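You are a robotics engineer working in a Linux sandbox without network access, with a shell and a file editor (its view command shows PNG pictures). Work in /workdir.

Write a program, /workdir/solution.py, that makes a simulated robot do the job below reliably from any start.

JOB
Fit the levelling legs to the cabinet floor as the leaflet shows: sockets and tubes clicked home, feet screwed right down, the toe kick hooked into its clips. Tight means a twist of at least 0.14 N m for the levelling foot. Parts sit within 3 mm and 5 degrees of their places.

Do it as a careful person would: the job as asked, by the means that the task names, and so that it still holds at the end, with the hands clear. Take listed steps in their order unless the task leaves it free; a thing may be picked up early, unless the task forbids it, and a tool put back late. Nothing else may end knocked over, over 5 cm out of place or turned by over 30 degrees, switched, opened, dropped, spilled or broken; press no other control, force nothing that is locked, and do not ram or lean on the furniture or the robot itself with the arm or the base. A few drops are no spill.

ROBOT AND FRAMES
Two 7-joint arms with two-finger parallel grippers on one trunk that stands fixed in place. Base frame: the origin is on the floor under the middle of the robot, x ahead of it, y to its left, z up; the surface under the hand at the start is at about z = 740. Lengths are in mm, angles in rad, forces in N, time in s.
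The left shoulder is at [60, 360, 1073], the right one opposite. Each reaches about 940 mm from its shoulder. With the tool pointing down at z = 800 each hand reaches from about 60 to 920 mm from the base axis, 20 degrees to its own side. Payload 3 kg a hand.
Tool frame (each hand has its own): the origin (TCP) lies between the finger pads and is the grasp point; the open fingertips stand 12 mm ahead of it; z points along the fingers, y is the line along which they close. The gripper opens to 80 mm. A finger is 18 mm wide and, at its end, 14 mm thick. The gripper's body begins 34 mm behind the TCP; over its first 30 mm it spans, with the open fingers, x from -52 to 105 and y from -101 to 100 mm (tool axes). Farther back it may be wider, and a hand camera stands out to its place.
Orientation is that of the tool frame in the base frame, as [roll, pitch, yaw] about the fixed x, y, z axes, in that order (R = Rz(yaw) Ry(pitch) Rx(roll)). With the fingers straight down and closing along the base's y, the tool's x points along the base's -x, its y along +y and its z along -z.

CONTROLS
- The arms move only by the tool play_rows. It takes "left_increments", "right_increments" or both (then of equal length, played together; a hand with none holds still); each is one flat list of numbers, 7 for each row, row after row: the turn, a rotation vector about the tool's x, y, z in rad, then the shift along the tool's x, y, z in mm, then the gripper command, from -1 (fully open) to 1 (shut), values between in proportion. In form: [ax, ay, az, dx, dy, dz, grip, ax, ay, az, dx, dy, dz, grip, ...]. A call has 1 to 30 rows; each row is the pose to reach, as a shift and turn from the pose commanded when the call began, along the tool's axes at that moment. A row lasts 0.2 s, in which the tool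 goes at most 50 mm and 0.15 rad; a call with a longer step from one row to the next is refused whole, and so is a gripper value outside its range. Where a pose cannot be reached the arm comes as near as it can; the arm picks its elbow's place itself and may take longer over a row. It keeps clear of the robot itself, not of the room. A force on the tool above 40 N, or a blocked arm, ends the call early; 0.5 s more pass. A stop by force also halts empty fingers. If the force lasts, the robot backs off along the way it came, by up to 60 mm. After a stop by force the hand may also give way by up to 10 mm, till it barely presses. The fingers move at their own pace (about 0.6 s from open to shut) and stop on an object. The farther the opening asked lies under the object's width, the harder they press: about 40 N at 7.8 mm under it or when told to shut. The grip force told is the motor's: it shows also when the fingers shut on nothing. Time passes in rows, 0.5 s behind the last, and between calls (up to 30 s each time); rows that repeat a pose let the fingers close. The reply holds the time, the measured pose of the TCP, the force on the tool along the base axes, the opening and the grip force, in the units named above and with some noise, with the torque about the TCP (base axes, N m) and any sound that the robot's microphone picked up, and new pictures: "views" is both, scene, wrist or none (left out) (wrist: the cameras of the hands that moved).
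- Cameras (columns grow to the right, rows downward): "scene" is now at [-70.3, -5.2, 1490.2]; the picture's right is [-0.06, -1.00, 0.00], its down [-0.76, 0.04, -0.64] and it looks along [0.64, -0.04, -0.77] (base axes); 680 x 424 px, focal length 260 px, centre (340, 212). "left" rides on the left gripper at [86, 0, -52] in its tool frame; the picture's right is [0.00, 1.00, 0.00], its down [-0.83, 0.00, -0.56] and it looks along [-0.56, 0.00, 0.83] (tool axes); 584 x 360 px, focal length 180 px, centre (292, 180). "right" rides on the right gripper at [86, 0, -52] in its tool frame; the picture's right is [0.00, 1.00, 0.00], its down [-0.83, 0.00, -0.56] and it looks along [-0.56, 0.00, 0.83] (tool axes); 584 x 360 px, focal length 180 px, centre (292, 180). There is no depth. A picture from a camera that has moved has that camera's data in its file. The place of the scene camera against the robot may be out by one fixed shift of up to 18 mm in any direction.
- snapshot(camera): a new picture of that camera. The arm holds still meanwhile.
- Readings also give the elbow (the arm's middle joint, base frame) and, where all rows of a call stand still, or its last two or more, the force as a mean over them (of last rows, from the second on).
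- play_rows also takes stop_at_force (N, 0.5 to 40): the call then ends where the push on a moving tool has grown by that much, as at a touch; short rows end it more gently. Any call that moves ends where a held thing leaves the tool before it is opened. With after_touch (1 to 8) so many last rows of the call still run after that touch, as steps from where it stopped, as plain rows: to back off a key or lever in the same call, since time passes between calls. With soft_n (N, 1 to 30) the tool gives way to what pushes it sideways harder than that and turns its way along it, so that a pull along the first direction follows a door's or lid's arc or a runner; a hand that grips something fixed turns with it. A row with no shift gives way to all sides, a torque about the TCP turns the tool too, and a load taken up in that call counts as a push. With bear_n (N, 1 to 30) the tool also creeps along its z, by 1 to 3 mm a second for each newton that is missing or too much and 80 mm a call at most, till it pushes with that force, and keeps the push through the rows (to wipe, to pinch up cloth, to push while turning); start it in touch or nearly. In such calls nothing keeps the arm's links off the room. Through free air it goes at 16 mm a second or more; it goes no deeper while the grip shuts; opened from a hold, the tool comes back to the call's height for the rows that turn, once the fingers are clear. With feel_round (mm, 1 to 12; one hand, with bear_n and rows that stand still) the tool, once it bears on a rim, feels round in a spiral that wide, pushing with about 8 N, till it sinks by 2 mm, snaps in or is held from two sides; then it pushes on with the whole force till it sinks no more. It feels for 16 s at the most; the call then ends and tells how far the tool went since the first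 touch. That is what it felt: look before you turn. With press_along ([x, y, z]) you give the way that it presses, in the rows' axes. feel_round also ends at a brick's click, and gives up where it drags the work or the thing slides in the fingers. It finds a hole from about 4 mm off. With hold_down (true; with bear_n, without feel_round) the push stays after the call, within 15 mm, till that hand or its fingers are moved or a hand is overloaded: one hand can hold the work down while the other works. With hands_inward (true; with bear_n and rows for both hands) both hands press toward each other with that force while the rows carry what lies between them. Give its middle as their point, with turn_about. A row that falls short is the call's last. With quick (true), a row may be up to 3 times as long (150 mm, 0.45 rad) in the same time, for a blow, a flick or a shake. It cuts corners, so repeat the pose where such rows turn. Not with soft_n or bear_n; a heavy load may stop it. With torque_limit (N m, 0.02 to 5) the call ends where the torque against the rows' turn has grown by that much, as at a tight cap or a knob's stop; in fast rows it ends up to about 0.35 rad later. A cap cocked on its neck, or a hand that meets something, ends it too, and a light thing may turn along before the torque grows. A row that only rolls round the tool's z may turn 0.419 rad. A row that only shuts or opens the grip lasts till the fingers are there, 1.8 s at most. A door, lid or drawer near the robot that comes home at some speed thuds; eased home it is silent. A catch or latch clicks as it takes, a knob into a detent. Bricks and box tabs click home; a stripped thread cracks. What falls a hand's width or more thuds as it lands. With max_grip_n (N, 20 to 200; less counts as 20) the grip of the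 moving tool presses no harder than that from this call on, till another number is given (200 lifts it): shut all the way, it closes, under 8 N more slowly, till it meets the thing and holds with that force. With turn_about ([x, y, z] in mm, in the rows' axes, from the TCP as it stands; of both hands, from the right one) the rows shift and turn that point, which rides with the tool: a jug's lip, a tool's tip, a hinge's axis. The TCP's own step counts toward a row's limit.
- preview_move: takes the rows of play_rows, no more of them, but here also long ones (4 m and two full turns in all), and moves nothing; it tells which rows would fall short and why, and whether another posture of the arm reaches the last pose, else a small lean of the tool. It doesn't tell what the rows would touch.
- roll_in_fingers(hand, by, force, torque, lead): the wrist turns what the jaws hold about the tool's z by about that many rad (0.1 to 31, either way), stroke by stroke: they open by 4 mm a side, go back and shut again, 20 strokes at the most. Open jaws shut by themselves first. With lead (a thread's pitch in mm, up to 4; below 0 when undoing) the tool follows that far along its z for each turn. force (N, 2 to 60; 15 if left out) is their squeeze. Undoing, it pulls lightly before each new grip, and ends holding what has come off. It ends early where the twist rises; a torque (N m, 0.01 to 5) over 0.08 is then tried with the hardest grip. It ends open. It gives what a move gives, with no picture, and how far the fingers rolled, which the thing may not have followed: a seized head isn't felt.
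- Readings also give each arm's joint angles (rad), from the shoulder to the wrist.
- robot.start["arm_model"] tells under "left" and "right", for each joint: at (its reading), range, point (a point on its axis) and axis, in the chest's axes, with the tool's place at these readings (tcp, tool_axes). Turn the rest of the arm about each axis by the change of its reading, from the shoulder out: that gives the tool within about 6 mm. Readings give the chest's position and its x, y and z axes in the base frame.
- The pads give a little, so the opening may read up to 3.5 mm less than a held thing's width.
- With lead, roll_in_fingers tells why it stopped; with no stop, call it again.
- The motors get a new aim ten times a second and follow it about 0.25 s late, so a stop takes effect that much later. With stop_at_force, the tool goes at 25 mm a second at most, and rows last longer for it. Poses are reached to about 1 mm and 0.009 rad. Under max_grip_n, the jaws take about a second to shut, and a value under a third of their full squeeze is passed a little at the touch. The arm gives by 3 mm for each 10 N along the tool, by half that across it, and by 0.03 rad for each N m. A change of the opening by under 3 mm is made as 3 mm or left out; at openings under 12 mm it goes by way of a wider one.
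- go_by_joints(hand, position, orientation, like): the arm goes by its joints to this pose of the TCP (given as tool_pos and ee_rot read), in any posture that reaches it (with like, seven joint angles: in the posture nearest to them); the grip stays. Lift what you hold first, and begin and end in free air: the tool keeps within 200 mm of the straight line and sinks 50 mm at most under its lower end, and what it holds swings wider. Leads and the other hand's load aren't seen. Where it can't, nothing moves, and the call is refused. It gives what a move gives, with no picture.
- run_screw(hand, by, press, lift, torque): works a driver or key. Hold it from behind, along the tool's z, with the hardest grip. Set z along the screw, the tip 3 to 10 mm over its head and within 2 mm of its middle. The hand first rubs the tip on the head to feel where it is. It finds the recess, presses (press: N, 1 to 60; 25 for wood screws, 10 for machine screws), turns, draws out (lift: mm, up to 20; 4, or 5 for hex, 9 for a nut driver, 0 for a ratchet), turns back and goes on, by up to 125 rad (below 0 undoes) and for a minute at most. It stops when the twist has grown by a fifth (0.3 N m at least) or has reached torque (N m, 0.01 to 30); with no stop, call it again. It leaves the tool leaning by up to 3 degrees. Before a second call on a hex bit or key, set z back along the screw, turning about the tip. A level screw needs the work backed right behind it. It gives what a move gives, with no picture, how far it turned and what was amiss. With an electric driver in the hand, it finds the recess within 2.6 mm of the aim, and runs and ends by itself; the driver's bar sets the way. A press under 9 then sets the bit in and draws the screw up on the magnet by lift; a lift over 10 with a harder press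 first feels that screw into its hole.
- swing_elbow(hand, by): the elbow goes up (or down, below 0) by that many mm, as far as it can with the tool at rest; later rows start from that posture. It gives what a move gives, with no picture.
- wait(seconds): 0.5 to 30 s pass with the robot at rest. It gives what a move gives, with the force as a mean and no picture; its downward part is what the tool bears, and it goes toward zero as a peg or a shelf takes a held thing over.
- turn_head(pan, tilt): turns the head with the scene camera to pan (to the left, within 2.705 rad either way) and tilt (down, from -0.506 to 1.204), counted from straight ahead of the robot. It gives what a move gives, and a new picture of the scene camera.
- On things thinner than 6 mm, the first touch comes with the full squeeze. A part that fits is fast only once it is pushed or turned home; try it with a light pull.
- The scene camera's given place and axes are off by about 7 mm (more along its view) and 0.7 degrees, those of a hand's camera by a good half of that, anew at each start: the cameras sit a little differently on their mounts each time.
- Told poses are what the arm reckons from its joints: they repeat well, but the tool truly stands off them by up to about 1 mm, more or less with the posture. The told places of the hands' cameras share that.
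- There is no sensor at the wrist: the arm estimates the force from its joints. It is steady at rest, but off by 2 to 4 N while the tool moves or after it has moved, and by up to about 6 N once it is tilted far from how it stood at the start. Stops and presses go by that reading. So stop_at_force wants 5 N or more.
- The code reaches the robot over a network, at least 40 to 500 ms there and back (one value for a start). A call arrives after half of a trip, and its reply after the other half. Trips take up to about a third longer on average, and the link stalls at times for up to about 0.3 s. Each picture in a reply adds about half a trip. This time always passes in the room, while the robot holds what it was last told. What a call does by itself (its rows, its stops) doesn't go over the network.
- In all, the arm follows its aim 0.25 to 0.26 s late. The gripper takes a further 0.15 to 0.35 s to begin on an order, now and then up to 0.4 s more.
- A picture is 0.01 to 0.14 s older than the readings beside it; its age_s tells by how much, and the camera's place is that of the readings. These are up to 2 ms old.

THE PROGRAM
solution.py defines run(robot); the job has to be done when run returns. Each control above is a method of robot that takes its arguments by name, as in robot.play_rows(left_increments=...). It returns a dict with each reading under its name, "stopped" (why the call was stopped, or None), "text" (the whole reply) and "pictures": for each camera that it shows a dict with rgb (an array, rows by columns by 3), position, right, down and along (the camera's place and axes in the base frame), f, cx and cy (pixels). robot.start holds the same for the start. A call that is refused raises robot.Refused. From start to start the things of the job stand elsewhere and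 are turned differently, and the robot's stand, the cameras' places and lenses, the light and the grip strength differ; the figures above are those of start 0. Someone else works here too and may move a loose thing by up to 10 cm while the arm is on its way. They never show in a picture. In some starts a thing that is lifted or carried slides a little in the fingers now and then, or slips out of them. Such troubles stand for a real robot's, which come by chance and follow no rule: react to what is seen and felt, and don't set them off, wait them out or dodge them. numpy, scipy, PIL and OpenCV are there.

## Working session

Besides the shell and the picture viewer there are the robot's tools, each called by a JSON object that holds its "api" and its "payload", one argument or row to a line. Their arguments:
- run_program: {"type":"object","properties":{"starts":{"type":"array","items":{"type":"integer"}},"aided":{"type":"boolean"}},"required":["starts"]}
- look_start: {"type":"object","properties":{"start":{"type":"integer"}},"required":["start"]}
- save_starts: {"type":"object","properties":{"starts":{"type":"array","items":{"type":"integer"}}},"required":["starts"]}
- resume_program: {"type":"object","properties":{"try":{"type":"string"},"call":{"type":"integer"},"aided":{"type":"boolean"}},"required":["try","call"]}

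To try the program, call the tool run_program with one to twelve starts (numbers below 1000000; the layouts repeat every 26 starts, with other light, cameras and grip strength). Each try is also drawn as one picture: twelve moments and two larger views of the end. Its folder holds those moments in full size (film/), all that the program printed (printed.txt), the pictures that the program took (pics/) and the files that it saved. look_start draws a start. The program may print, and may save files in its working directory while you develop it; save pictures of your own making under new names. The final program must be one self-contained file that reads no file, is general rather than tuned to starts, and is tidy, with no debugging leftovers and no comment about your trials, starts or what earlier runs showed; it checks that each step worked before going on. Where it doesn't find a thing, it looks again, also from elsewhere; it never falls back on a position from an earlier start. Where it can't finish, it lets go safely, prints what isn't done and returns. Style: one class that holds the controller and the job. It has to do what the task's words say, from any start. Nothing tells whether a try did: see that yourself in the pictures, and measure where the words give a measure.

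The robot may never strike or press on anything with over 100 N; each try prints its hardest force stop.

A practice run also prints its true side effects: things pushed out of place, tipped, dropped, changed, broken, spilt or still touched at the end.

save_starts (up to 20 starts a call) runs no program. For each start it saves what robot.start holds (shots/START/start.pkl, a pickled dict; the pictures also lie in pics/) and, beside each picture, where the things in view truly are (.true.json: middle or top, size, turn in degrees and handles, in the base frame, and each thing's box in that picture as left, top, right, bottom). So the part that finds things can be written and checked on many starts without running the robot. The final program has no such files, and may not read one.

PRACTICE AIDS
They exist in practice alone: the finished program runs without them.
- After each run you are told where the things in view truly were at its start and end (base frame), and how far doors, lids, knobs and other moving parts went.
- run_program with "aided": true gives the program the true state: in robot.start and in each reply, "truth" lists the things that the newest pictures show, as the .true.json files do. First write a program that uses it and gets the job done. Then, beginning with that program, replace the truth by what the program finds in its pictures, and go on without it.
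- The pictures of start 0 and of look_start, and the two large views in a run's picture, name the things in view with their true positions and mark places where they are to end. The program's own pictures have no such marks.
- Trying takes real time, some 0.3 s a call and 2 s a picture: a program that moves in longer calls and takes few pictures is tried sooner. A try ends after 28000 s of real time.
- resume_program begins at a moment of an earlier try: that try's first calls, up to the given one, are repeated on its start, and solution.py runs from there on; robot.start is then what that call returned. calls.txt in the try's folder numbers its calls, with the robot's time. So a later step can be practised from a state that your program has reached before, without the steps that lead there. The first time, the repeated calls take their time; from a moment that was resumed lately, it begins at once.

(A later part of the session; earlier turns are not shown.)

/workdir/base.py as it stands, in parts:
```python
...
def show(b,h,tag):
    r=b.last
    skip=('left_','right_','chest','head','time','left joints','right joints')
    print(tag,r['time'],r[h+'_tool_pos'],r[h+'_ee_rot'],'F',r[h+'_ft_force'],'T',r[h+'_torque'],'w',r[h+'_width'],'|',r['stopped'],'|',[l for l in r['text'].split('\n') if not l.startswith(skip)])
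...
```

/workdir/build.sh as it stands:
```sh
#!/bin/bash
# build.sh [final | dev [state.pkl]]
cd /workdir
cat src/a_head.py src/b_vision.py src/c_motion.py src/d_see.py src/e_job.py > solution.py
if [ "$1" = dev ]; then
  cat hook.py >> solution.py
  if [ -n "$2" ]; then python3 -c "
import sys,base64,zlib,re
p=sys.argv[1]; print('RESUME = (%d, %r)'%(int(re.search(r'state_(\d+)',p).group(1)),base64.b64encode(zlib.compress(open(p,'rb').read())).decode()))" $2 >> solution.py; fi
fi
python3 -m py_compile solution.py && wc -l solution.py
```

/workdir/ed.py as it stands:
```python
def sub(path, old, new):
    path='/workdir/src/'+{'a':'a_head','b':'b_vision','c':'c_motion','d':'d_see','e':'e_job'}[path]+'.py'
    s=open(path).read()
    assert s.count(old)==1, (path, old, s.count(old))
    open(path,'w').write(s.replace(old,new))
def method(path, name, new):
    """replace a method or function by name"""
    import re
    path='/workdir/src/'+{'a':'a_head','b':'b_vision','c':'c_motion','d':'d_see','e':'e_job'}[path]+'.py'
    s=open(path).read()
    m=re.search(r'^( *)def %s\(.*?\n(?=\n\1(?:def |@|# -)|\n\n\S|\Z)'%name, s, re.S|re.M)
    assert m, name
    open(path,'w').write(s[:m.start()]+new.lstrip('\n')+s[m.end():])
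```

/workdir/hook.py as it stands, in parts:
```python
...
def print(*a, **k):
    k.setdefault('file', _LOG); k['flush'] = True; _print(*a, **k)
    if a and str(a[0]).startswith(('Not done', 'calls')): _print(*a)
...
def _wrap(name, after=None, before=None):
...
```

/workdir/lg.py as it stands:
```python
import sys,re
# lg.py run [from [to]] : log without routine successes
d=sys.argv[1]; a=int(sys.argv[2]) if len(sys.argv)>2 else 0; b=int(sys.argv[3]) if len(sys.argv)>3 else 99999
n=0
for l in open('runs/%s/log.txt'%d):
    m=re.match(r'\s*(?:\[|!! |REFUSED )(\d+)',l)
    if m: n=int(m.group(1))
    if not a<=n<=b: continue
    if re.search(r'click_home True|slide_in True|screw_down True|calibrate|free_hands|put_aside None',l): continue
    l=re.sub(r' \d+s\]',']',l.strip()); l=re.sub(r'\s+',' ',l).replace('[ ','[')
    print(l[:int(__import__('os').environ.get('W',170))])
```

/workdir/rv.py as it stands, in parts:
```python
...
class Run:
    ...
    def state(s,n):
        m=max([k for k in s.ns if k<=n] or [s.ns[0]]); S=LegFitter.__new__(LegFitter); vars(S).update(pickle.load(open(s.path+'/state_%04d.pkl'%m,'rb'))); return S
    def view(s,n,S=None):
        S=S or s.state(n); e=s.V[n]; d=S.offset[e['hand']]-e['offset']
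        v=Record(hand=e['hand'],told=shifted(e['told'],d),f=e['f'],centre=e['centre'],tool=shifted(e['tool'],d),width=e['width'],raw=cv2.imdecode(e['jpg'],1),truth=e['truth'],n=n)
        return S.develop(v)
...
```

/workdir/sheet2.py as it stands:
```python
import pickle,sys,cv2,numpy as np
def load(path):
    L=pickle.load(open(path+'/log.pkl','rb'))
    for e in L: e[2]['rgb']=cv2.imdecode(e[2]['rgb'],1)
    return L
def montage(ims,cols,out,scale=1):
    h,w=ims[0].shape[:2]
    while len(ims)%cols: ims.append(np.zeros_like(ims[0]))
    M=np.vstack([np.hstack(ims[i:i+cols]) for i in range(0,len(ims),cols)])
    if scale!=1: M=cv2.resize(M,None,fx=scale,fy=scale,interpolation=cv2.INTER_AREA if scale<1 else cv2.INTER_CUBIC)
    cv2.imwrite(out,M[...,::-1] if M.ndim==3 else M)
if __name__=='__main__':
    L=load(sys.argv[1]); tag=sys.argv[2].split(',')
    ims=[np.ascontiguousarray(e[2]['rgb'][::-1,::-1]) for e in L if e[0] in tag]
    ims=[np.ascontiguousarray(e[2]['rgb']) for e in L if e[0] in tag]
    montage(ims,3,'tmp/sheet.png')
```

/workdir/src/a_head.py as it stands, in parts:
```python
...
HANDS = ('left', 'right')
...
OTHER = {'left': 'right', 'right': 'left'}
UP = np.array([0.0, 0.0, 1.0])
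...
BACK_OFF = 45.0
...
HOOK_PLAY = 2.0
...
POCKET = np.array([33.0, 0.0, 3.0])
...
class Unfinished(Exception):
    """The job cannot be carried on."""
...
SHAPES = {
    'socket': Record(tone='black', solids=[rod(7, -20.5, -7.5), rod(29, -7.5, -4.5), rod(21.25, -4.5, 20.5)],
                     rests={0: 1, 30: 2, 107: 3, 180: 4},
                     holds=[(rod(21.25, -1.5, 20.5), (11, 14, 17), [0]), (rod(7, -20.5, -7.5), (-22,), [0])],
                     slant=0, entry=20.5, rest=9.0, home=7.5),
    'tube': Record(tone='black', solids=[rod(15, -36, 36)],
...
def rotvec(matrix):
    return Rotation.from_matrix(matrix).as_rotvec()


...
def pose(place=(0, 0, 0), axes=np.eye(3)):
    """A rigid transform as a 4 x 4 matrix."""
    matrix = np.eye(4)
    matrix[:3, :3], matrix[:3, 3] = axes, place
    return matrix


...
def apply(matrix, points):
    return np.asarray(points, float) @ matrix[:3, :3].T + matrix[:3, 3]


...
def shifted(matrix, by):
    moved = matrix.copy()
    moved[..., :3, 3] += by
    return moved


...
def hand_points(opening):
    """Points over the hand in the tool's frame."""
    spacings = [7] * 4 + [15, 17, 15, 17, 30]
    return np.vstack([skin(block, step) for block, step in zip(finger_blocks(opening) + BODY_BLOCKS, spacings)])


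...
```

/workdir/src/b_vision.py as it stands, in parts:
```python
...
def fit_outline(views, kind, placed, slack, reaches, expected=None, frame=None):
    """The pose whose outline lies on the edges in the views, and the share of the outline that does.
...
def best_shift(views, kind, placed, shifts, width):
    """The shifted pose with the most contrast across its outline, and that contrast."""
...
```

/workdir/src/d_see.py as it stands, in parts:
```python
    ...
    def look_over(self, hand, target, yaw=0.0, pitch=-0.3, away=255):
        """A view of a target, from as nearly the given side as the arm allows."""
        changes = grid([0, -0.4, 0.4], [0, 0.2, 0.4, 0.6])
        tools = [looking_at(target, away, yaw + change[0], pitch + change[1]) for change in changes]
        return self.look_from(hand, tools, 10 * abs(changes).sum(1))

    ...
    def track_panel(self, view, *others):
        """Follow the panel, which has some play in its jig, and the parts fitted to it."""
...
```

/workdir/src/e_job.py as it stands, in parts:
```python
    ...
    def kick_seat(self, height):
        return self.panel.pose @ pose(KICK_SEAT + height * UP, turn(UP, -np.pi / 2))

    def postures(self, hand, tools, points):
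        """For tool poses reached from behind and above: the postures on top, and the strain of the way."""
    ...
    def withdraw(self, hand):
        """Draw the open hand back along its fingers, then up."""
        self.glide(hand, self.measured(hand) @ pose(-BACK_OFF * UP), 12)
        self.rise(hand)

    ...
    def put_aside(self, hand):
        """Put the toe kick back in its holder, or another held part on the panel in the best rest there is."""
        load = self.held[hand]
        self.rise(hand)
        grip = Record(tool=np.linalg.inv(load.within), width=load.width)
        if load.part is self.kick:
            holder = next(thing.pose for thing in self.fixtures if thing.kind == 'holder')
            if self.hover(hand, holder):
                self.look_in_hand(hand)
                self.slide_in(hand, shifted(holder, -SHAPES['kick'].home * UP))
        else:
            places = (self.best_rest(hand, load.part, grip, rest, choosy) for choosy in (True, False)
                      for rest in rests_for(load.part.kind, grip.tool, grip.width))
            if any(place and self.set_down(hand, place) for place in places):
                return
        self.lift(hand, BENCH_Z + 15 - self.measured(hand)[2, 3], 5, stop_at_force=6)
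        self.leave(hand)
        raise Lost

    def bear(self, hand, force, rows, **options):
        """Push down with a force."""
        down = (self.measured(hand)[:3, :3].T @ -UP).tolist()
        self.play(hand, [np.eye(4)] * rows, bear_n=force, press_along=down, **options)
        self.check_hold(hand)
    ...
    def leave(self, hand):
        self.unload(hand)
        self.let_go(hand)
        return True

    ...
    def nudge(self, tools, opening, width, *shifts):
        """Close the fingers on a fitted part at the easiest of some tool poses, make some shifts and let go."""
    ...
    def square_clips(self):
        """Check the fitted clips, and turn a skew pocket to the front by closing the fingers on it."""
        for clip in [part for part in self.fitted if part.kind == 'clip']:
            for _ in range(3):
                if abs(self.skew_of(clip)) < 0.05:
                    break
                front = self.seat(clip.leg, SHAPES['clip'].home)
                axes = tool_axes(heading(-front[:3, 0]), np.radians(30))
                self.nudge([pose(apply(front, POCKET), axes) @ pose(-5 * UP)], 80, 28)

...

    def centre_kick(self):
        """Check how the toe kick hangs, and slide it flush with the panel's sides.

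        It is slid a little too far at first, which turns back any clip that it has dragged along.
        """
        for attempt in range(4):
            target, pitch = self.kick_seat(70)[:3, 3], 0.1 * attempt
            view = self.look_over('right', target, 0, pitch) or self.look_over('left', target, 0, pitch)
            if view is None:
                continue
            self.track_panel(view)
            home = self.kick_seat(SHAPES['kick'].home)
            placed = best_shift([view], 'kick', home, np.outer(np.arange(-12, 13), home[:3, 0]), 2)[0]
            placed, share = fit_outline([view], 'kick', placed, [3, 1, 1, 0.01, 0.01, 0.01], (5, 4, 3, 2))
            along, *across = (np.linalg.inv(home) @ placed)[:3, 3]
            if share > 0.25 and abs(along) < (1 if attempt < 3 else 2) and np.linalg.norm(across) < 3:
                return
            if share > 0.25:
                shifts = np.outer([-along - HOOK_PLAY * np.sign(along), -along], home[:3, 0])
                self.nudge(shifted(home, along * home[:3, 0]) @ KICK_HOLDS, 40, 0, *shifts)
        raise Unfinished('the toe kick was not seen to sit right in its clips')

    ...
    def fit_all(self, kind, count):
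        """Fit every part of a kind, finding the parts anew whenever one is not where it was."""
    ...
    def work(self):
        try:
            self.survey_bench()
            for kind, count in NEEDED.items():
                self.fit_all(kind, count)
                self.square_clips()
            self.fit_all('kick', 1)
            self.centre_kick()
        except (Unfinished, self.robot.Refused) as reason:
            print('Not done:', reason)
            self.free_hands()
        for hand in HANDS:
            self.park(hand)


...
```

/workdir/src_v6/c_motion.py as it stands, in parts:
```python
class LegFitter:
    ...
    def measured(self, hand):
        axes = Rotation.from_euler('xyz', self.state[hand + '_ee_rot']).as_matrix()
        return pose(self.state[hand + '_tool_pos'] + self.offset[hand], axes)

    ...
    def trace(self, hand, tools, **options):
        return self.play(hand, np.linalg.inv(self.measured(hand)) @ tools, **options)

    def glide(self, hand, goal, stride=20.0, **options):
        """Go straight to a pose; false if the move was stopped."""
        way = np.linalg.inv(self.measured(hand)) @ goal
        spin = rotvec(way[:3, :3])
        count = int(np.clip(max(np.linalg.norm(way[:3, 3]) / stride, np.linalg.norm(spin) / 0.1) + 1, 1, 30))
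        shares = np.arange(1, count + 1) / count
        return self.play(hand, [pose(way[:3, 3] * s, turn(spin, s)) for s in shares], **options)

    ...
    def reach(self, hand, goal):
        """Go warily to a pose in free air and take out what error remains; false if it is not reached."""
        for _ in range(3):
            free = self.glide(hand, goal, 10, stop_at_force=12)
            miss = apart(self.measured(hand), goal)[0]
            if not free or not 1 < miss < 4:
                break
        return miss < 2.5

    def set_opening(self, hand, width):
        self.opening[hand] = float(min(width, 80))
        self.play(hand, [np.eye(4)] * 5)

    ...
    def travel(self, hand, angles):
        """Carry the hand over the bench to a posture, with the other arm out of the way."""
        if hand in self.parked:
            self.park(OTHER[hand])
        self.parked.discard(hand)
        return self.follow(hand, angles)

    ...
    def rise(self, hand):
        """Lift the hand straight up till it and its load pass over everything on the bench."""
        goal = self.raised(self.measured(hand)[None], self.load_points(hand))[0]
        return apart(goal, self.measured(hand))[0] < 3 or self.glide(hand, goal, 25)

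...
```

View /workdir/runs/032_start205/film.png

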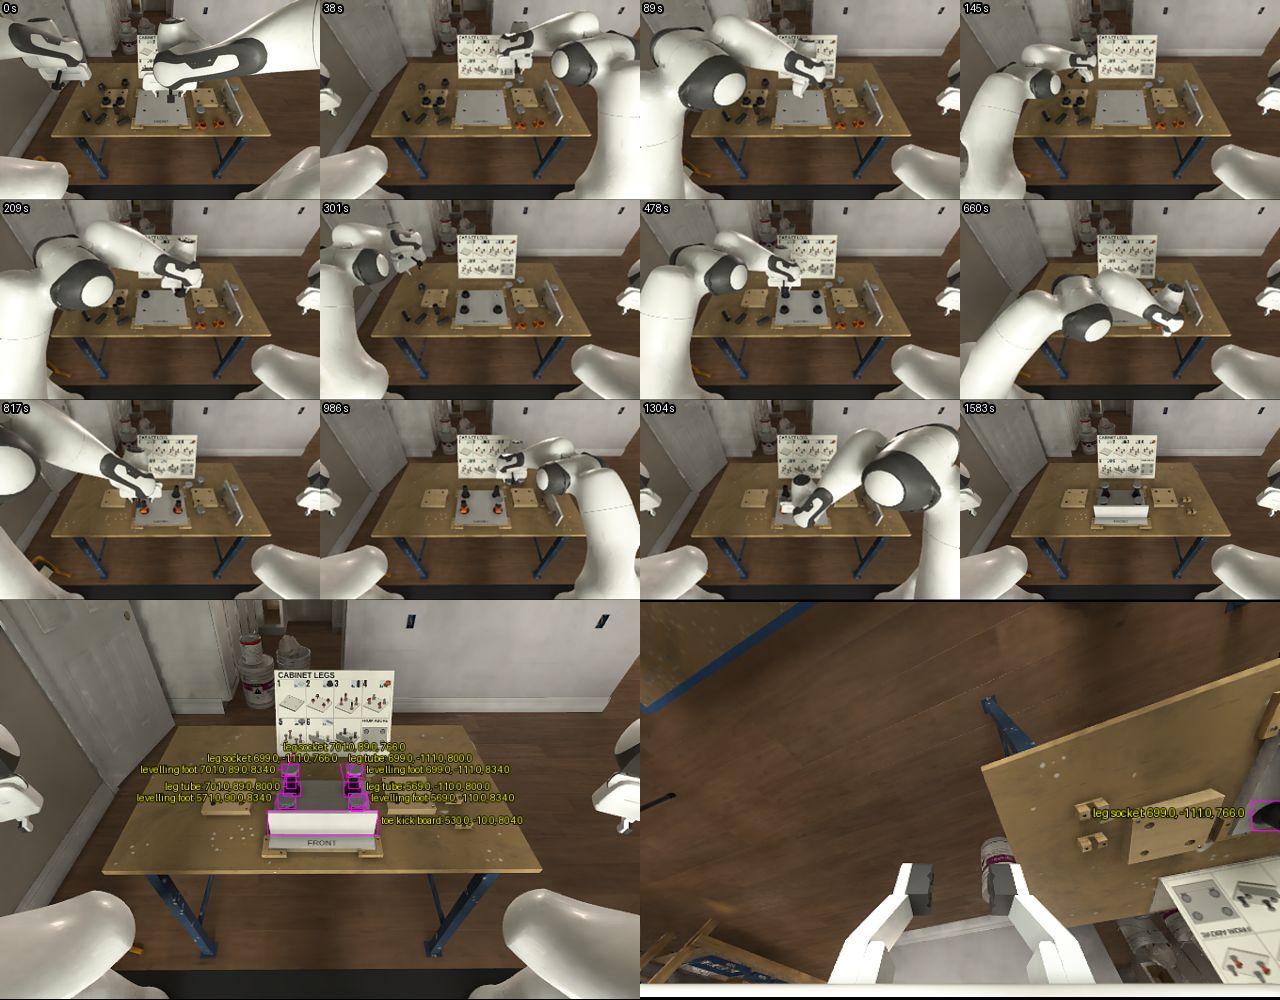

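```bash
cd /workdir; cat > tmp/a.py <<'E'
from rv import *
true={200:-85.5,201:-83,202:-80.5,203:-82.5,204:-82.5,205:-80,206:-85,207:-83,208:-80,209:-82,210:-82.5,211:-84}
for d in sorted(glob.glob('runs/032*'))+sorted(glob.glob('runs/02[29]*')):
    log=open(d+'/log.txt').read()
    if 'Not done' in log: continue
    R=Run(d); S=R.state(99999); n=max(R.V); v=R.view(n,S); s=int(d.split('start')[1])
    home=S.kick_seat(46)
    placed=best_shift([v],'kick',home,np.outer(np.arange(-12,13),home[:3,0]),2)[0]
    placed,share=fit_outline([v],'kick',placed,[3,1,1,.01,.01,.01],(5,4,3,2))
    rel=np.linalg.inv(home)@placed
    t=true.get(s)
    if t is None:
        T=R.V[n]['truth']; k=[t for t in T if 'board' in t['name']][0]; f=sorted(t['centre'][0] for t in T if 'foot' in t['name'])
        t=k['centre'][0]-(np.mean(f[:2])+40); t=(t,k['tilt'])
    L=open(d+'/trace.txt').read().split('\n'); i=max(j for j,l in enumerate(L) if 'hang_kick' in l)
    P=[re.search(r'-> \[(.*?)\]',l) for l in L[i-10:i]]; xs=[float(m.group(1).split(',')[0])-home[0,3]+S.offset['right' if ' r ' in L[i-1] else 'left'][0] for m in P if m]
    print(s,t,'seen',rel[:3,3].round(1),np.degrees(rotvec(rel[:3,:3])).round(1),'%.2f'%share,L[i-1].split()[3],np.array(xs[-8:]).round(1),'nudges',sum("'stop_at_force': 15" in l for l in L[i:]))
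E
python3 tmp/a.py
```

```text
200 -85.5 seen [-0.8 -1.7 -0.4] [ 0.1 -0.3 -0. ] 0.98 r [1.  1.1 1.2 1.  0.9 0.9 0.4 0.6] nudges 2
201 -83 seen [-0.6  0.3 -0.4] [ 0.3 -0.1  0.1] 0.99 r [1.  1.3 0.9 1.3 0.8 0.9 1.3 1.3] nudges 2
202 -80.5 seen [ 0.   2.3 -0.1] [0.4 0.1 0.2] 0.98 r [0.5 1.  0.8 0.9 0.8 0.7 0.  0.1] nudges 0
203 -82.5 seen [-0.7  0.1 -0.1] [ 0.4 -0.2  0.1] 0.98 r [1.1 1.2 1.3 1.3 1.1 1.  0.9 0.7] nudges 2
204 -82.5 seen [ 0.3 -0.3  0.9] [ 0.2 -0.1  0.3] 0.95 r [0.9 1.7 1.7 1.8 1.8 2.  0.8 1.8] nudges 2
205 -80 seen [0.2 2.1 0.2] [ 0.4 -0.1  0. ] 0.97 r [1.4 1.4 1.5 1.5 1.3 1.3 0.9 0.9] nudges 0
206 -85 seen [ 0.3 -2.1 -0.6] [0.3 0.1 0.2] 0.99 r [ 0.3  0.9  1.   0.6  0.4  0.4 -0.1 -0.1] nudges 2
207 -83 seen [ 0.3  0.4 -0.2] [ 0.4  0.3 -0.7] 0.98 r [ 0.2  0.   0.2  0.2  0.1  0.1 -0.1 -0.4] nudges 0
208 -80 seen [-0.1  2.1  0. ] [ 0.4  0.  -0.2] 0.99 r [ 0.2  0.2  0.5  0.5  0.5  0.4  0.1 -0.5] nudges 0
209 -82 seen [ 0.3  1.4 -0.1] [ 0.4 -0.1  0.3] 0.99 r [-0.2  0.2  0.3  0.3  0.3  0.3 -0.2 -0.5] nudges 0
210 -82.5 seen [0.8 0.4 0.2] [ 0.2  0.1 -0.5] 0.95 r [0.9 0.2 1.3 1.4 1.2 1.1 0.2 1. ] nudges 0
211 -84 seen [-0.7 -1.   0.9] [ 0.3 -0.1  0.5] 0.98 r [ 0.4  0.6  0.6  0.8  0.6  0.7  0.2 -0.3] nudges 2
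104 (np.float64(-83.5), 0) seen [ 0.  -0.4 -0.2] [ 0.4 -0.   0.3] 0.98 r [0.9 0.6 1.  0.7 1.  0.7 0.6 0.5] nudges 1
110 (np.float64(-83.5), 0) seen [ 0.1 -0.2 -0.4] [ 0.4 -0.  -0.1] 0.98 r [-0.   0.4  0.7  0.7  0.3  0.3  0.3  0.2] nudges 1
112 (np.float64(-81.5), 0) seen [ 0.7  0.8 -0. ] [ 0.2 -0.1 -0.1] 0.98 r [-8.5 -0.6 -0.1  0.1  0.  -0.3 -0.5 -0.9] nudges 0
113 (np.float64(-83.5), 0) seen [ 0.5 -0.9  0.3] [ 0.4 -0.  -0.2] 0.96 r [0.7 1.2 1.3 1.  1.1 0.9 0.5 0.4] nudges 1
114 (np.float64(-85.5), 0) seen [-0.7 -1.2  0.4] [-0.  -0.  -0.2] 0.95 r [1.3 2.6 3.2 3.5 3.3 3.1 2.7 2.7] nudges 1
115 (np.float64(-84.0), 0) seen [-0.1 -1.1 -0.4] [ 0.2  0.1 -0.6] 0.98 r [-0.7 -0.4 -0.5 -1.1 -1.4 -1.1 -1.2 -1.3] nudges 0
116 (np.float64(-84.0), 0) seen [ 0.5 -0.7  0.5] [0.3 0.1 0.3] 0.97 r [-0.3 -0.1  0.3 -0.4 -0.5 -0.5  0.  -0.4] nudges 0
117 (np.float64(-82.5), 0) seen [0.9 0.9 0.3] [ 0.3  0.  -0. ] 0.98 r [0.6 0.8 1.1 1.  0.8 0.6 0.6 0.3] nudges 0
118 (np.float64(-83.0), 0) seen [-0.2 -0.3 -0.4] [ 0.2  0.  -0.3] 0.99 r [ 0.6  0.3  0.3  0.6  0.3  0.4 -0.3 -0.3] nudges 1
129 (np.float64(-84.0), 0) seen [ 0.1 -0.6 -0.5] [ 0.3 -0.1 -0.3] 0.96 r [ 0.1  0.2  0.4  0.5  0.3 -0.5 -0.5 -0.5] nudges 1
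111 (np.float64(-85.0), 0) seen [ 0.4 -1.9 -0.4] [0.1 0.1 0. ] 0.96 r [1.7 1.3 1.6 1.6 1.5 1.2 0.9 1.1] nudges 1
120 (np.float64(-82.5), 0) seen [ 0.3 -0.2  0.3] [ 0.4 -0.   0.3] 0.98 r [1.1 0.6 1.1 1.3 1.2 0.9 1.1 0.7] nudges 1
130 (np.float64(-82.0), 0) seen [1.  0.7 0.6] [ 0.3 -0.1  0.7] 0.96 r [-0.2  0.1  0.4  0.6  0.5  0.4 -0.3 -0.2] nudges 0
```

```bash
cd /workdir; cp -r src src_v7; python3 - <<'E'
from ed import *
method('e', 'nudge', '''    def nudge(self, hands, tool, opening, width, *shifts):
        """Close the fingers of the handiest of some hands on a fitted part, make some shifts and let go."""
        ways = [(hand, *self.postures(hand, tool[None], hand_points(opening))) for hand in hands]
        hand, angles, strain = min(ways, key=lambda way: way[2][0])
        if np.isfinite(strain[0]) and self.travel(hand, angles[0]):
            self.set_opening(hand, opening)
            if self.reach(hand, tool @ pose(-BACK_OFF * UP)) and self.reach(hand, tool):
                self.set_opening(hand, width)
                start = self.measured(hand)
                for shift in shifts:
                    self.glide(hand, shifted(start, shift), 1, stop_at_force=15)
                self.set_opening(hand, opening)
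            self.withdraw(hand)
''')
sub('e', "self.nudge([pose(apply(front, POCKET), axes) @ pose(-5 * UP)], 80, 28)", "self.nudge(HANDS, pose(apply(front, POCKET), axes) @ pose(-5 * UP), 80, 28)")
sub('e', """                self.leave(hand)
                return
            self.rise(hand)
        self.put_aside(hand)

    def centre_kick""", """                self.leave(hand)
                self.centre_kick(hand, ends[1] @ hold)
                return
            self.rise(hand)
        self.put_aside(hand)

    def centre_kick""")
method('e', 'centre_kick', '''    def kick_error(self, hand, pitch):
        """How far the hung toe kick is from its place, along its own axes; none if it does not show."""
        target = self.kick_seat(70)[:3, 3]
        view = self.look_over(hand, target, 0, pitch) or self.look_over(OTHER[hand], target, 0, pitch)
        if view is None:
            return None
        self.track_panel(view)
        home = self.kick_seat(SHAPES['kick'].home)
        placed = best_shift([view], 'kick', home, np.outer(np.arange(-12, 13), home[:3, 0]), 2)[0]
        placed, share = fit_outline([view], 'kick', placed, [3, 2, 1, 0.01, 0.01, 0.01], (5, 4, 3, 2))
        return (np.linalg.inv(home) @ placed)[:3, 3] if share > 0.25 else None

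    def centre_kick(self, hand, tool):
        """Slide the toe kick, by the hold that hung it, flush with the panel's sides and to the middle of its clips.

        If it has dragged the clips round, it is first slid a little too far, which turns them back.
        """
        for attempt, allowed in enumerate((1.0, 1.2, 1.5, 2.0, 2.5)):
            error = self.kick_error(hand, 0.05 * attempt)
            if error is None:
                continue
            along, across, high = error
            if np.hypot(along, across) < allowed and abs(high) < 2.5:
                return
            beyond = HOOK_PLAY * np.sign(along) * (abs(along) > HOOK_PLAY)
            shifts = -np.array([[along + beyond, across, 0], [along, across, 0]]) @ self.kick.pose[:3, :3].T
            self.nudge([hand], tool, 40, 0, *shifts)
            tool = shifted(tool, shifts[-1])
        raise Unfinished('the toe kick was not seen to sit right in its clips')
''')
sub('e', """            self.fit_all('kick', 1)
            self.centre_kick()
""", """            self.fit_all('kick', 1)
""")
E
cat >> hook.py <<'E'
_wrap('kick_error', lambda S, r, *a: str(r))
E
ls runs/032_start205 runs/032_start200 | grep state | tail -30 | tr '\n' ' '; grep -n "hang_kick\|skew_of" runs/032_start205/log.txt runs/032_start200/log.txt; awk 'length>120{print FILENAME":"FNR": "length}' src/*.py
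```

```text
state_0643.pkl state_0665.pkl state_0691.pkl state_0711.pkl state_0738.pkl state_0760.pkl state_0780.pkl state_0836.pkl state_0858.pkl state_0899.pkl state_0943.pkl state_0069.pkl state_0095.pkl state_0120.pkl state_0146.pkl state_0166.pkl state_0201.pkl state_0229.pkl state_0252.pkl state_0275.pkl state_0302.pkl state_0327.pkl state_0349.pkl state_0391.pkl state_0417.pkl state_0443.pkl state_0470.pkl state_0491.pkl state_0552.pkl state_0586.pkl runs/032_start205/log.txt:60:  [384 809s] skew_of -1.4deg 
runs/032_start205/log.txt:61:  [391 822s] skew_of -0.1deg 
runs/032_start205/log.txt:86:  [527 1457s] skew_of -3.0deg 
runs/032_start205/log.txt:87:  [545 1498s] skew_of 0.6deg 
runs/032_start205/log.txt:88:  [552 1511s] skew_of -0.7deg 
runs/032_start205/log.txt:92:  [581 1572s] hang_kick None
runs/032_start200/log.txt:69:  [474 823s] skew_of 1.0deg 
runs/032_start200/log.txt:70:  [482 834s] skew_of 2.1deg 
runs/032_start200/log.txt:124:  [891 1835s] skew_of 0.7deg 
runs/032_start200/log.txt:125:  [899 1846s] skew_of 0.8deg 
runs/032_start200/log.txt:129:  [925 1888s] hang_kick None
```

```bash
cd /workdir; ./build.sh dev runs/032_start205/state_0552.pkl; echo "LegFitter.square_clips = lambda S: None" >> solution.py
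```

```text
1798 solution.py
```

{"api": "resume_program", "payload": {
  "try": "runs/032_start205",
  "call": 552,
  "aided": true
}}

```text
start 205: the program ran to its end; ended at 1605 s after 45 calls; force stops 0; side effects: none; picture: runs/033_start205/film.png
truly, at the start (base frame, mm): toe kick clip middle [466.0, -234.0, 749.0], turned 175.0 degrees; toe kick clip middle [475.0, -339.0, 749.0], turned -171.0 degrees; toe kick board middle [615.0, -430.0, 791.0], turned 0.0 degrees; leg socket middle [641.0, 334.0, 766.0], turned -90.0 degrees; leg tube middle [496.0, 206.0, 755.0], turned -55.0 degrees; levelling foot middle [792.0, -206.0, 760.0], turned 75.0 degrees; leg socket middle [641.0, 246.0, 766.0], turned -90.0 degrees; leg tube middle [532.0, 430.0, 755.0], turned 38.0 degrees; levelling foot middle [758.0, -511.0, 760.0], turned 128.0 degrees; leg socket middle [782.0, 398.0, 761.0], turned -5.0 degrees; leg tube middle [565.0, 256.0, 776.0], turned -77.0 degrees; levelling foot middle [562.0, -243.0, 760.0], turned -18.0 degrees; leg socket middle [830.0, 243.0, 760.0], turned 61.0 degrees; leg tube middle [513.0, 339.0, 755.0], turned 153.0 degrees; levelling foot middle [845.0, -297.0, 760.0], turned -98.0 degrees; cabinet floor panel middle [610.0, -10.0, 749.0], turned -90.0 degrees
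truly, at the end (base frame, mm): toe kick clip middle [560.0, -110.0, 795.0], turned -90.0 degrees; toe kick clip middle [561.0, 90.0, 795.0], turned -90.0 degrees; toe kick board middle [526.0, -10.0, 804.0], turned -90.0 degrees; leg socket middle [569.0, -110.0, 766.0], turned 44.0 degrees; leg tube middle [569.0, -110.0, 800.0], turned 44.0 degrees; levelling foot middle [699.0, -111.0, 834.0], turned 80.0 degrees; leg socket middle [571.0, 90.0, 766.0], turned 89.0 degrees; leg tube middle [699.0, -111.0, 800.0], turned 67.0 degrees; levelling foot middle [701.0, 89.0, 834.0], turned -13.0 degrees; leg socket middle [699.0, -111.0, 766.0], turned -41.0 degrees; leg tube middle [701.0, 89.0, 800.0], turned 103.0 degrees; levelling foot middle [569.0, -110.0, 834.0], turned 11.0 degrees; leg socket middle [701.0, 89.0, 766.0], turned 110.0 degrees; leg tube middle [571.0, 90.0, 800.0], turned 89.0 degrees; levelling foot middle [571.0, 90.0, 834.0], turned 97.0 degrees
calls 597 rss 131 time 1604 cpu 2
```

```bash
cd /workdir; d=$(ls -d runs/03[3-9]_start205 | tail -1); cat $d/log.txt | cut -c1-150; tail -32 $d/trace.txt | cut -c1-130
```

```text
  [561 1528s] confirm True kick t1 v0.0 err[ 0.8  0.3 -0.8] dt1
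  [569 1542s] look_in_hand moved[-0.3 -0.  -0.1] 1.3deg w12.0 err[ 0.7 -0.3  0.4] dt0
  [574 1559s] slide_in True h46.4 off[ 0.6 -0.1]
  [582 1573s] kick_error [ 1.1  2.5 -0.2]
  [595 1598s] kick_error [ 0.3 -0.7 -0.1]
  [595 1598s] hang_kick None
calls 597 rss 131 time 1604 cpu 2
568 1542s wait r   -> [645.8, -435.2, 960.6] F[-0.4, 0.2, -1.6] w12.0 
  [569 1542s] look_in_hand moved[-0.3 -0.  -0.1] 1.3deg w12.0 err[ 0.7 -0.3  0.4] dt0
570 1547s go_by_joints r   -> [516.1, -39.5, 961.3] F[-0.1, -2.0, -3.2] w12.0 
571 1552s play_rows r {'stop_at_force': 12} 11x[ -1.1  -0.2 100.8   1. ] -> [516.0, -40.8, 860.5] F[-0.6, -0.8, -0.7] w12.0 
572 1553s play_rows r {'stop_at_force': 12} 1x[-0.1 -7.9  0.   1. ] -> [523.6, -40.9, 859.7] F[-1.5, -0.8, -2.0] w12.0 
573 1556s play_rows r {'bear_n': 8} 10x[0. 0. 0. 1.] -> [523.6, -41.0, 839.7] F[-0.4, -0.9, 1.2] w12.0 
574 1559s play_rows r {'bear_n': 8} 10x[0. 0. 0. 1.] -> [524.2, -40.9, 838.8] F[-1.3, -1.9, 5.8] w12.0 
  [574 1559s] slide_in True h46.4 off[ 0.6 -0.1]
575 1561s play_rows r {'bear_n': 16} 8x[0. 0. 0. 1.] -> [524.4, -40.8, 838.8] F[-3.8, -3.7, 14.3] w12.0 
576 1562s play_rows r  2x[ 0.1 -0.  -5.1  1. ] -> [524.2, -40.8, 838.8] F[-0.5, -1.5, 2.9] w12.0 
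577 1565s play_rows r  5x[0.  0.  0.  0.3] -> [523.9, -41.0, 838.9] F[-0.2, -0.7, 1.2] w27.8 
578 1567s play_rows r  4x[  0.    0.  -45.    0.3] -> [523.8, -40.5, 882.2] F[0.3, -0.8, -1.0] w27.8 
579 1568s play_rows r  1x[  0.2  -0.1 -10.4   0.3] -> [523.6, -40.5, 893.1] F[0.3, 0.3, 0.1] w27.8 
580 1571s go_by_joints r   -> [466.3, -12.0, 986.4] F[1.1, 0.4, -1.4] w27.8 
581 1573s wait r   -> [466.2, -11.7, 987.0] F[1.2, 0.6, -1.3] w27.8 
  [582 1573s] kick_error [ 1.1  2.5 -0.2]
583 1577s go_by_joints r   -> [523.8, -41.3, 892.2] F[-0.8, 0.4, 1.5] w27.8 
584 1579s play_rows r  5x[0. 0. 0. 0.] -> [523.7, -41.3, 892.2] F[-0.7, 0.7, 1.5] w39.8 
585 1580s play_rows r {'stop_at_force': 12} 1x[-0.1 -0.1  9.3  0. ] -> [523.7, -41.5, 882.9] F[0.2, 0.2, 1.4] w39.8 
586 1583s play_rows r {'stop_at_force': 12} 5x[-0.3 -0.1 45.   0. ] -> [524.2, -41.2, 838.1] F[1.1, -0.8, 0.2] w39.8 
587 1585s play_rows r  5x[0. 0. 0. 1.] -> [524.1, -41.3, 838.2] F[0.8, -1.5, 0.5] w12.0 
588 1587s play_rows r {'stop_at_force': 15} 3x[-1.1  2.5  0.   1. ] -> [521.5, -39.6, 838.2] F[1.5, -1.1, 0.4] w12.0 
589 1588s play_rows r {'stop_at_force': 15} 1x[ 0.6 -0.1 -0.   1. ] -> [521.5, -40.6, 838.4] F[1.0, -0.7, 0.4] w12.0 
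590 1590s play_rows r  5x[0. 0. 0. 0.] -> [521.5, -40.5, 838.4] F[1.0, -0.5, 0.7] w39.8 
591 1592s play_rows r  4x[  0.   0. -45.   0.] -> [521.6, -40.5, 883.1] F[0.9, -1.1, 0.1] w39.8 
592 1593s play_rows r  1x[-0.   0.1 -9.4  0. ] -> [521.6, -40.6, 892.6] F[0.0, -0.9, -0.8] w39.8 
593 1597s go_by_joints r   -> [457.0, -10.4, 983.8] F[0.0, -1.4, -1.1] w39.8 
594 1598s wait r   -> [457.2, -10.5, 983.6] F[0.0, -1.6, -1.3] w39.8 
  [595 1598s] kick_error [ 0.3 -0.7 -0.1]
  [595 1598s] hang_kick None
596 1602s go_by_joints r   -> [394.0, -314.3, 1021.6] F[-0.5, -0.2, 0.5] w39.8 
597 1604s go_by_joints r   -> [330.2, -619.7, 1010.2] F[-1.0, 0.5, 0.3] w39.8 
```

```bash
cd /workdir; ./build.sh dev; for r in 204 205; do grep -h "^46[3-9] " runs/032_start$r/trace.txt | cut -c1-200; echo; done; grep -h "^32[3-7] " runs/032_start208/trace.txt | cut -c1-330; W=150 python3 lg.py 032_start208 300 480;  W=150 python3 lg.py 032_start200 270 860 | grep -v "confirm True\|look_in_hand"
```

```text
1797 solution.py
463 813s play_rows r {'bear_n': 8} 10x[0. 0. 0. 1.] -> [571.3, 92.0, 854.0] F[-1.0, -5.1, 8.0] w47.5 
464 814s play_rows r  1x[-0.  -0.  -2.9  1. ] -> [571.2, 91.9, 854.1] F[0.5, -3.7, 2.9] w47.5 
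465 816s play_rows r  5x[ 0.   0.   0.  -0.6] -> [571.3, 91.9, 854.1] F[-1.1, -0.5, -2.9] w62.6 
466 816s play_rows r {'stop_at_force': 12} 1x[ 1.   1.3 -0.3 -0.6] -> [568.4, 95.2, 851.1] F[-0.4, -1.3, -2.4] w62.6 
467 884s roll_in_fingers r {'by': 22.0, 'torque': 0.42}  -> [569.5, 91.2, 844.6] F[0.2, -0.1, -2.6] w72.7 ['fingers rolled: 17.104', 'strokes: 6']
468 911s roll_in_fingers r {'by': 22.0, 'torque': 0.42}  -> [569.9, 92.0, 844.2] F[-0.2, -3.0, -2.1] w72.0 ['fingers rolled: 1.641', 'strokes: 3', 'stopped: the twist at the wrist rose to the torque a
469 912s play_rows r  5x[ 0.   0.   0.  -0.9] -> [570.0, 92.0, 844.2] F[-0.3, -2.9, -2.2] w75.0 

463 1164s play_rows r {'bear_n': 8} 10x[0. 0. 0. 1.] -> [568.3, 88.2, 860.4] F[2.4, 5.7, 8.5] w47.6 
464 1165s play_rows r  1x[-0.2  0.  -3.1  1. ] -> [568.3, 88.2, 860.4] F[4.0, 7.1, 3.2] w47.6 
465 1168s play_rows r  5x[ 0.   0.   0.  -0.6] -> [568.3, 88.4, 860.4] F[0.7, -1.0, 0.3] w61.6 
466 1169s play_rows r {'stop_at_force': 12} 1x[-2.2  0.9  5.6 -0.6] -> [570.6, 84.4, 852.7] F[-2.1, -0.4, -0.2] w61.6 
467 1236s roll_in_fingers r {'by': 22.0, 'torque': 0.42}  -> [571.4, 88.6, 846.3] F[-1.1, -0.2, -1.3] w72.8 ['fingers rolled: 17.104', 'strokes: 6']
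468 1262s roll_in_fingers r {'by': 22.0, 'torque': 0.42}  -> [571.0, 89.1, 846.1] F[0.3, 0.2, 1.1] w72.2 ['fingers rolled: 2.042', 'strokes: 3', 'stopped: the twist at the wrist rose to the torque ask
469 1264s play_rows r  5x[ 0.   0.   0.  -0.9] -> [571.0, 89.1, 846.1] F[0.2, 0.2, 1.0] w75.2 

324 575s play_rows r {'stop_at_force': 12} 3x[ 1.4  0.1 24.2  0.1] -> [577.1, 273.7, 777.2] F[0.7, 0.6, 0.6] w36.4 
325 576s play_rows r {'stop_at_force': 9} 4x[-0.1 -0.2 21.6  0.1] -> [575.3, 283.1, 758.6] F[-1.3, 0.1, 3.0] w36.4 ['stopped in row 4 (right hand): the force on the tool passed its limit at 40 N (the readings are from after the stop); the commanded pose is now the measured one']
326 578s play_rows r  4x[ -0.   -0.  -45.    0.1] -> [579.9, 262.1, 797.6] F[-0.4, 0.2, 0.9] w36.4 
327 579s play_rows r  4x[-45.7   0.3 -86.1   0.1] -> [580.5, 262.5, 895.7] F[0.8, 0.3, 1.6] w36.4 
[307] look_in_hand moved[-1.4 -0.1 -0. ] 3.6deg w29.4
[316] plan right tube at[573. 297. 754.] t85 lean25 gap2 cost16 -> fit
[323] confirm True tube t88 v1.9
!! 325 576s play_rows r {'stop_at_force': 9} 4x[-0.1 -0.2 21.6 0.1] -> [575.3, 283.1, 758.6] F[-1.3, 0.1, 3.0] w36.4 ['stopped in row 4 (right hand): 
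[327] pick LOST
[372] find_parts c0 c0 f0 f59 t89v2 f6 f58 fitted7
[372] plan left tube at[573. 296. 754.] t89 lean0 gap5 cost47 -> rest t89 lean0 at[633. -10.]
[379] confirm True tube t90 v1.9
[387] look_in_hand moved[-0.4 0. -0.1] 1.3deg w28.7
[393] plan right tube at[633. -10. 773.] t89 lean30 gap3 cost14 -> fit
[403] confirm True tube t89 v1.9
[412] look_in_hand moved[-0.1 -0. 0.2] 0.8deg w28.9
[421] plan right clip at[493. -225. 748.] t0 lean0 gap11 cost4 -> fit
[428] confirm True clip t0 v0.0
[436] look_in_hand moved[-1.5 -0.1 -0.1] 0.0deg w38.8
[445] plan right ROUGH clip at[538. -344. 749.] t0 lean0 gap9 cost22 -> rest t0 lean0 at[501. -11.]
[452] confirm True clip t0 v0.0
[460] look_in_hand moved[-0.7 0.2 -0.6] 3.1deg w38.6
[465] plan right clip at[501. -11. 767.] t0 lean0 gap7 cost6 -> fit
[472] confirm True clip t0 v0.0
[480] look_in_hand moved[2. 0.2 -0.2] 0.9deg w61.4
[281] plan right tube at[546. -11. 794.] t0 lean0 gap12 cost3 -> fit
!! 296 523s play_rows r 4x[-0.4 0.3 -97.3 1. ] -> [542.6, -13.2, 928.1] F[-0.7, -1.2, -1.3] w0.0 ['stopped in row 4 (right hand): the held thing left 
[342] find_parts c0 t90v2 f0 c0 f0 f0 f0 t1v2 fitted6
[342] plan left tube at[542. -14. 794.] t1 lean1 gap12 cost3 -> fit
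[367] plan left tube at[767. 442. 754.] t90 lean0 gap12 cost43 -> rest t89 lean0 at[678. -11.]
[388] plan left tube at[678. -11. 773.] t89 lean30 gap3 cost14 -> fit
[413] plan right clip at[528. -253. 750.] t0 lean0 gap12 cost4 -> fit
[439] plan right clip at[607. -225. 750.] t0 lean0 gap12 cost4 -> fit
[474] skew_of 1.0deg
[482] skew_of 2.1deg
[482] plan right foot at[838. -240. 760.] t0 lean0 gap12 cost3 -> fit
[509] plan right foot at[904. -337. 760.] t0 lean19 gap12 cost24 -> rest t0 lean20 at[678. -10.]
[531] plan right foot at[678. -10. 778.] t0 lean0 gap12 cost3 -> fit
!! 543 1032s play_rows r 4x[6.8 -2.5 -97.6 1. ] -> [676.8, -13.4, 919.0] F[-1.2, 0.3, -0.7] w38.0 ['heard: thud', 'stopped in row 4 (right hand): the 
[589] find_parts f0 f0 f59 fitted11
[589] plan right foot at[612. -357. 761.] t0 lean20 gap11 cost23 -> rest t0 lean20 at[546. -10.]
[597] confirm False foot t0 v0.0
[597] pick LOST
[643] find_parts f0 f59 f83 fitted11
[643] plan right foot at[846. -47. 759.] t0 lean19 gap9 cost24 -> rest t0 lean20 at[546. -10.]
[665] plan right foot at[546. -10. 778.] t0 lean0 gap12 cost3 -> fit
[691] plan right foot at[544. -302. 757.] t59 lean9 gap12 cost26 -> rest t0 lean50 at[546. -66.]
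[711] plan right foot at[546. -66. 778.] t0 lean0 gap12 cost3 -> fit
[738] plan right foot at[670. -24. 779.] t83 lean3 gap12 cost44 -> rest t59 lean21 at[766. -12.]
[760] plan right foot at[766. -12. 775.] t59 lean1 gap12 cost26 -> rest t0 lean59 at[546. -66.]
[780] plan left foot at[546. -66. 778.] t0 lean0 gap12 cost3 -> fit
[790] confirm False foot t0 v0.0
[790] pick LOST
[836] find_parts f59 fitted13
[836] plan left foot at[544. -65. 775.] t59 lean30 gap4 cost30 -> rest t0 lean30 at[546. -11.]
[858] plan left foot at[546. -11. 778.] t0 lean0 gap12 cost3 -> fit
```

```bash
cd /workdir; python3 - <<'E'
from ed import *
sub('c', "if not free or not 1 < miss < 4:", "if not free or not 1 < miss < 8:")
E
./build.sh dev
```

```text
1797 solution.py
```

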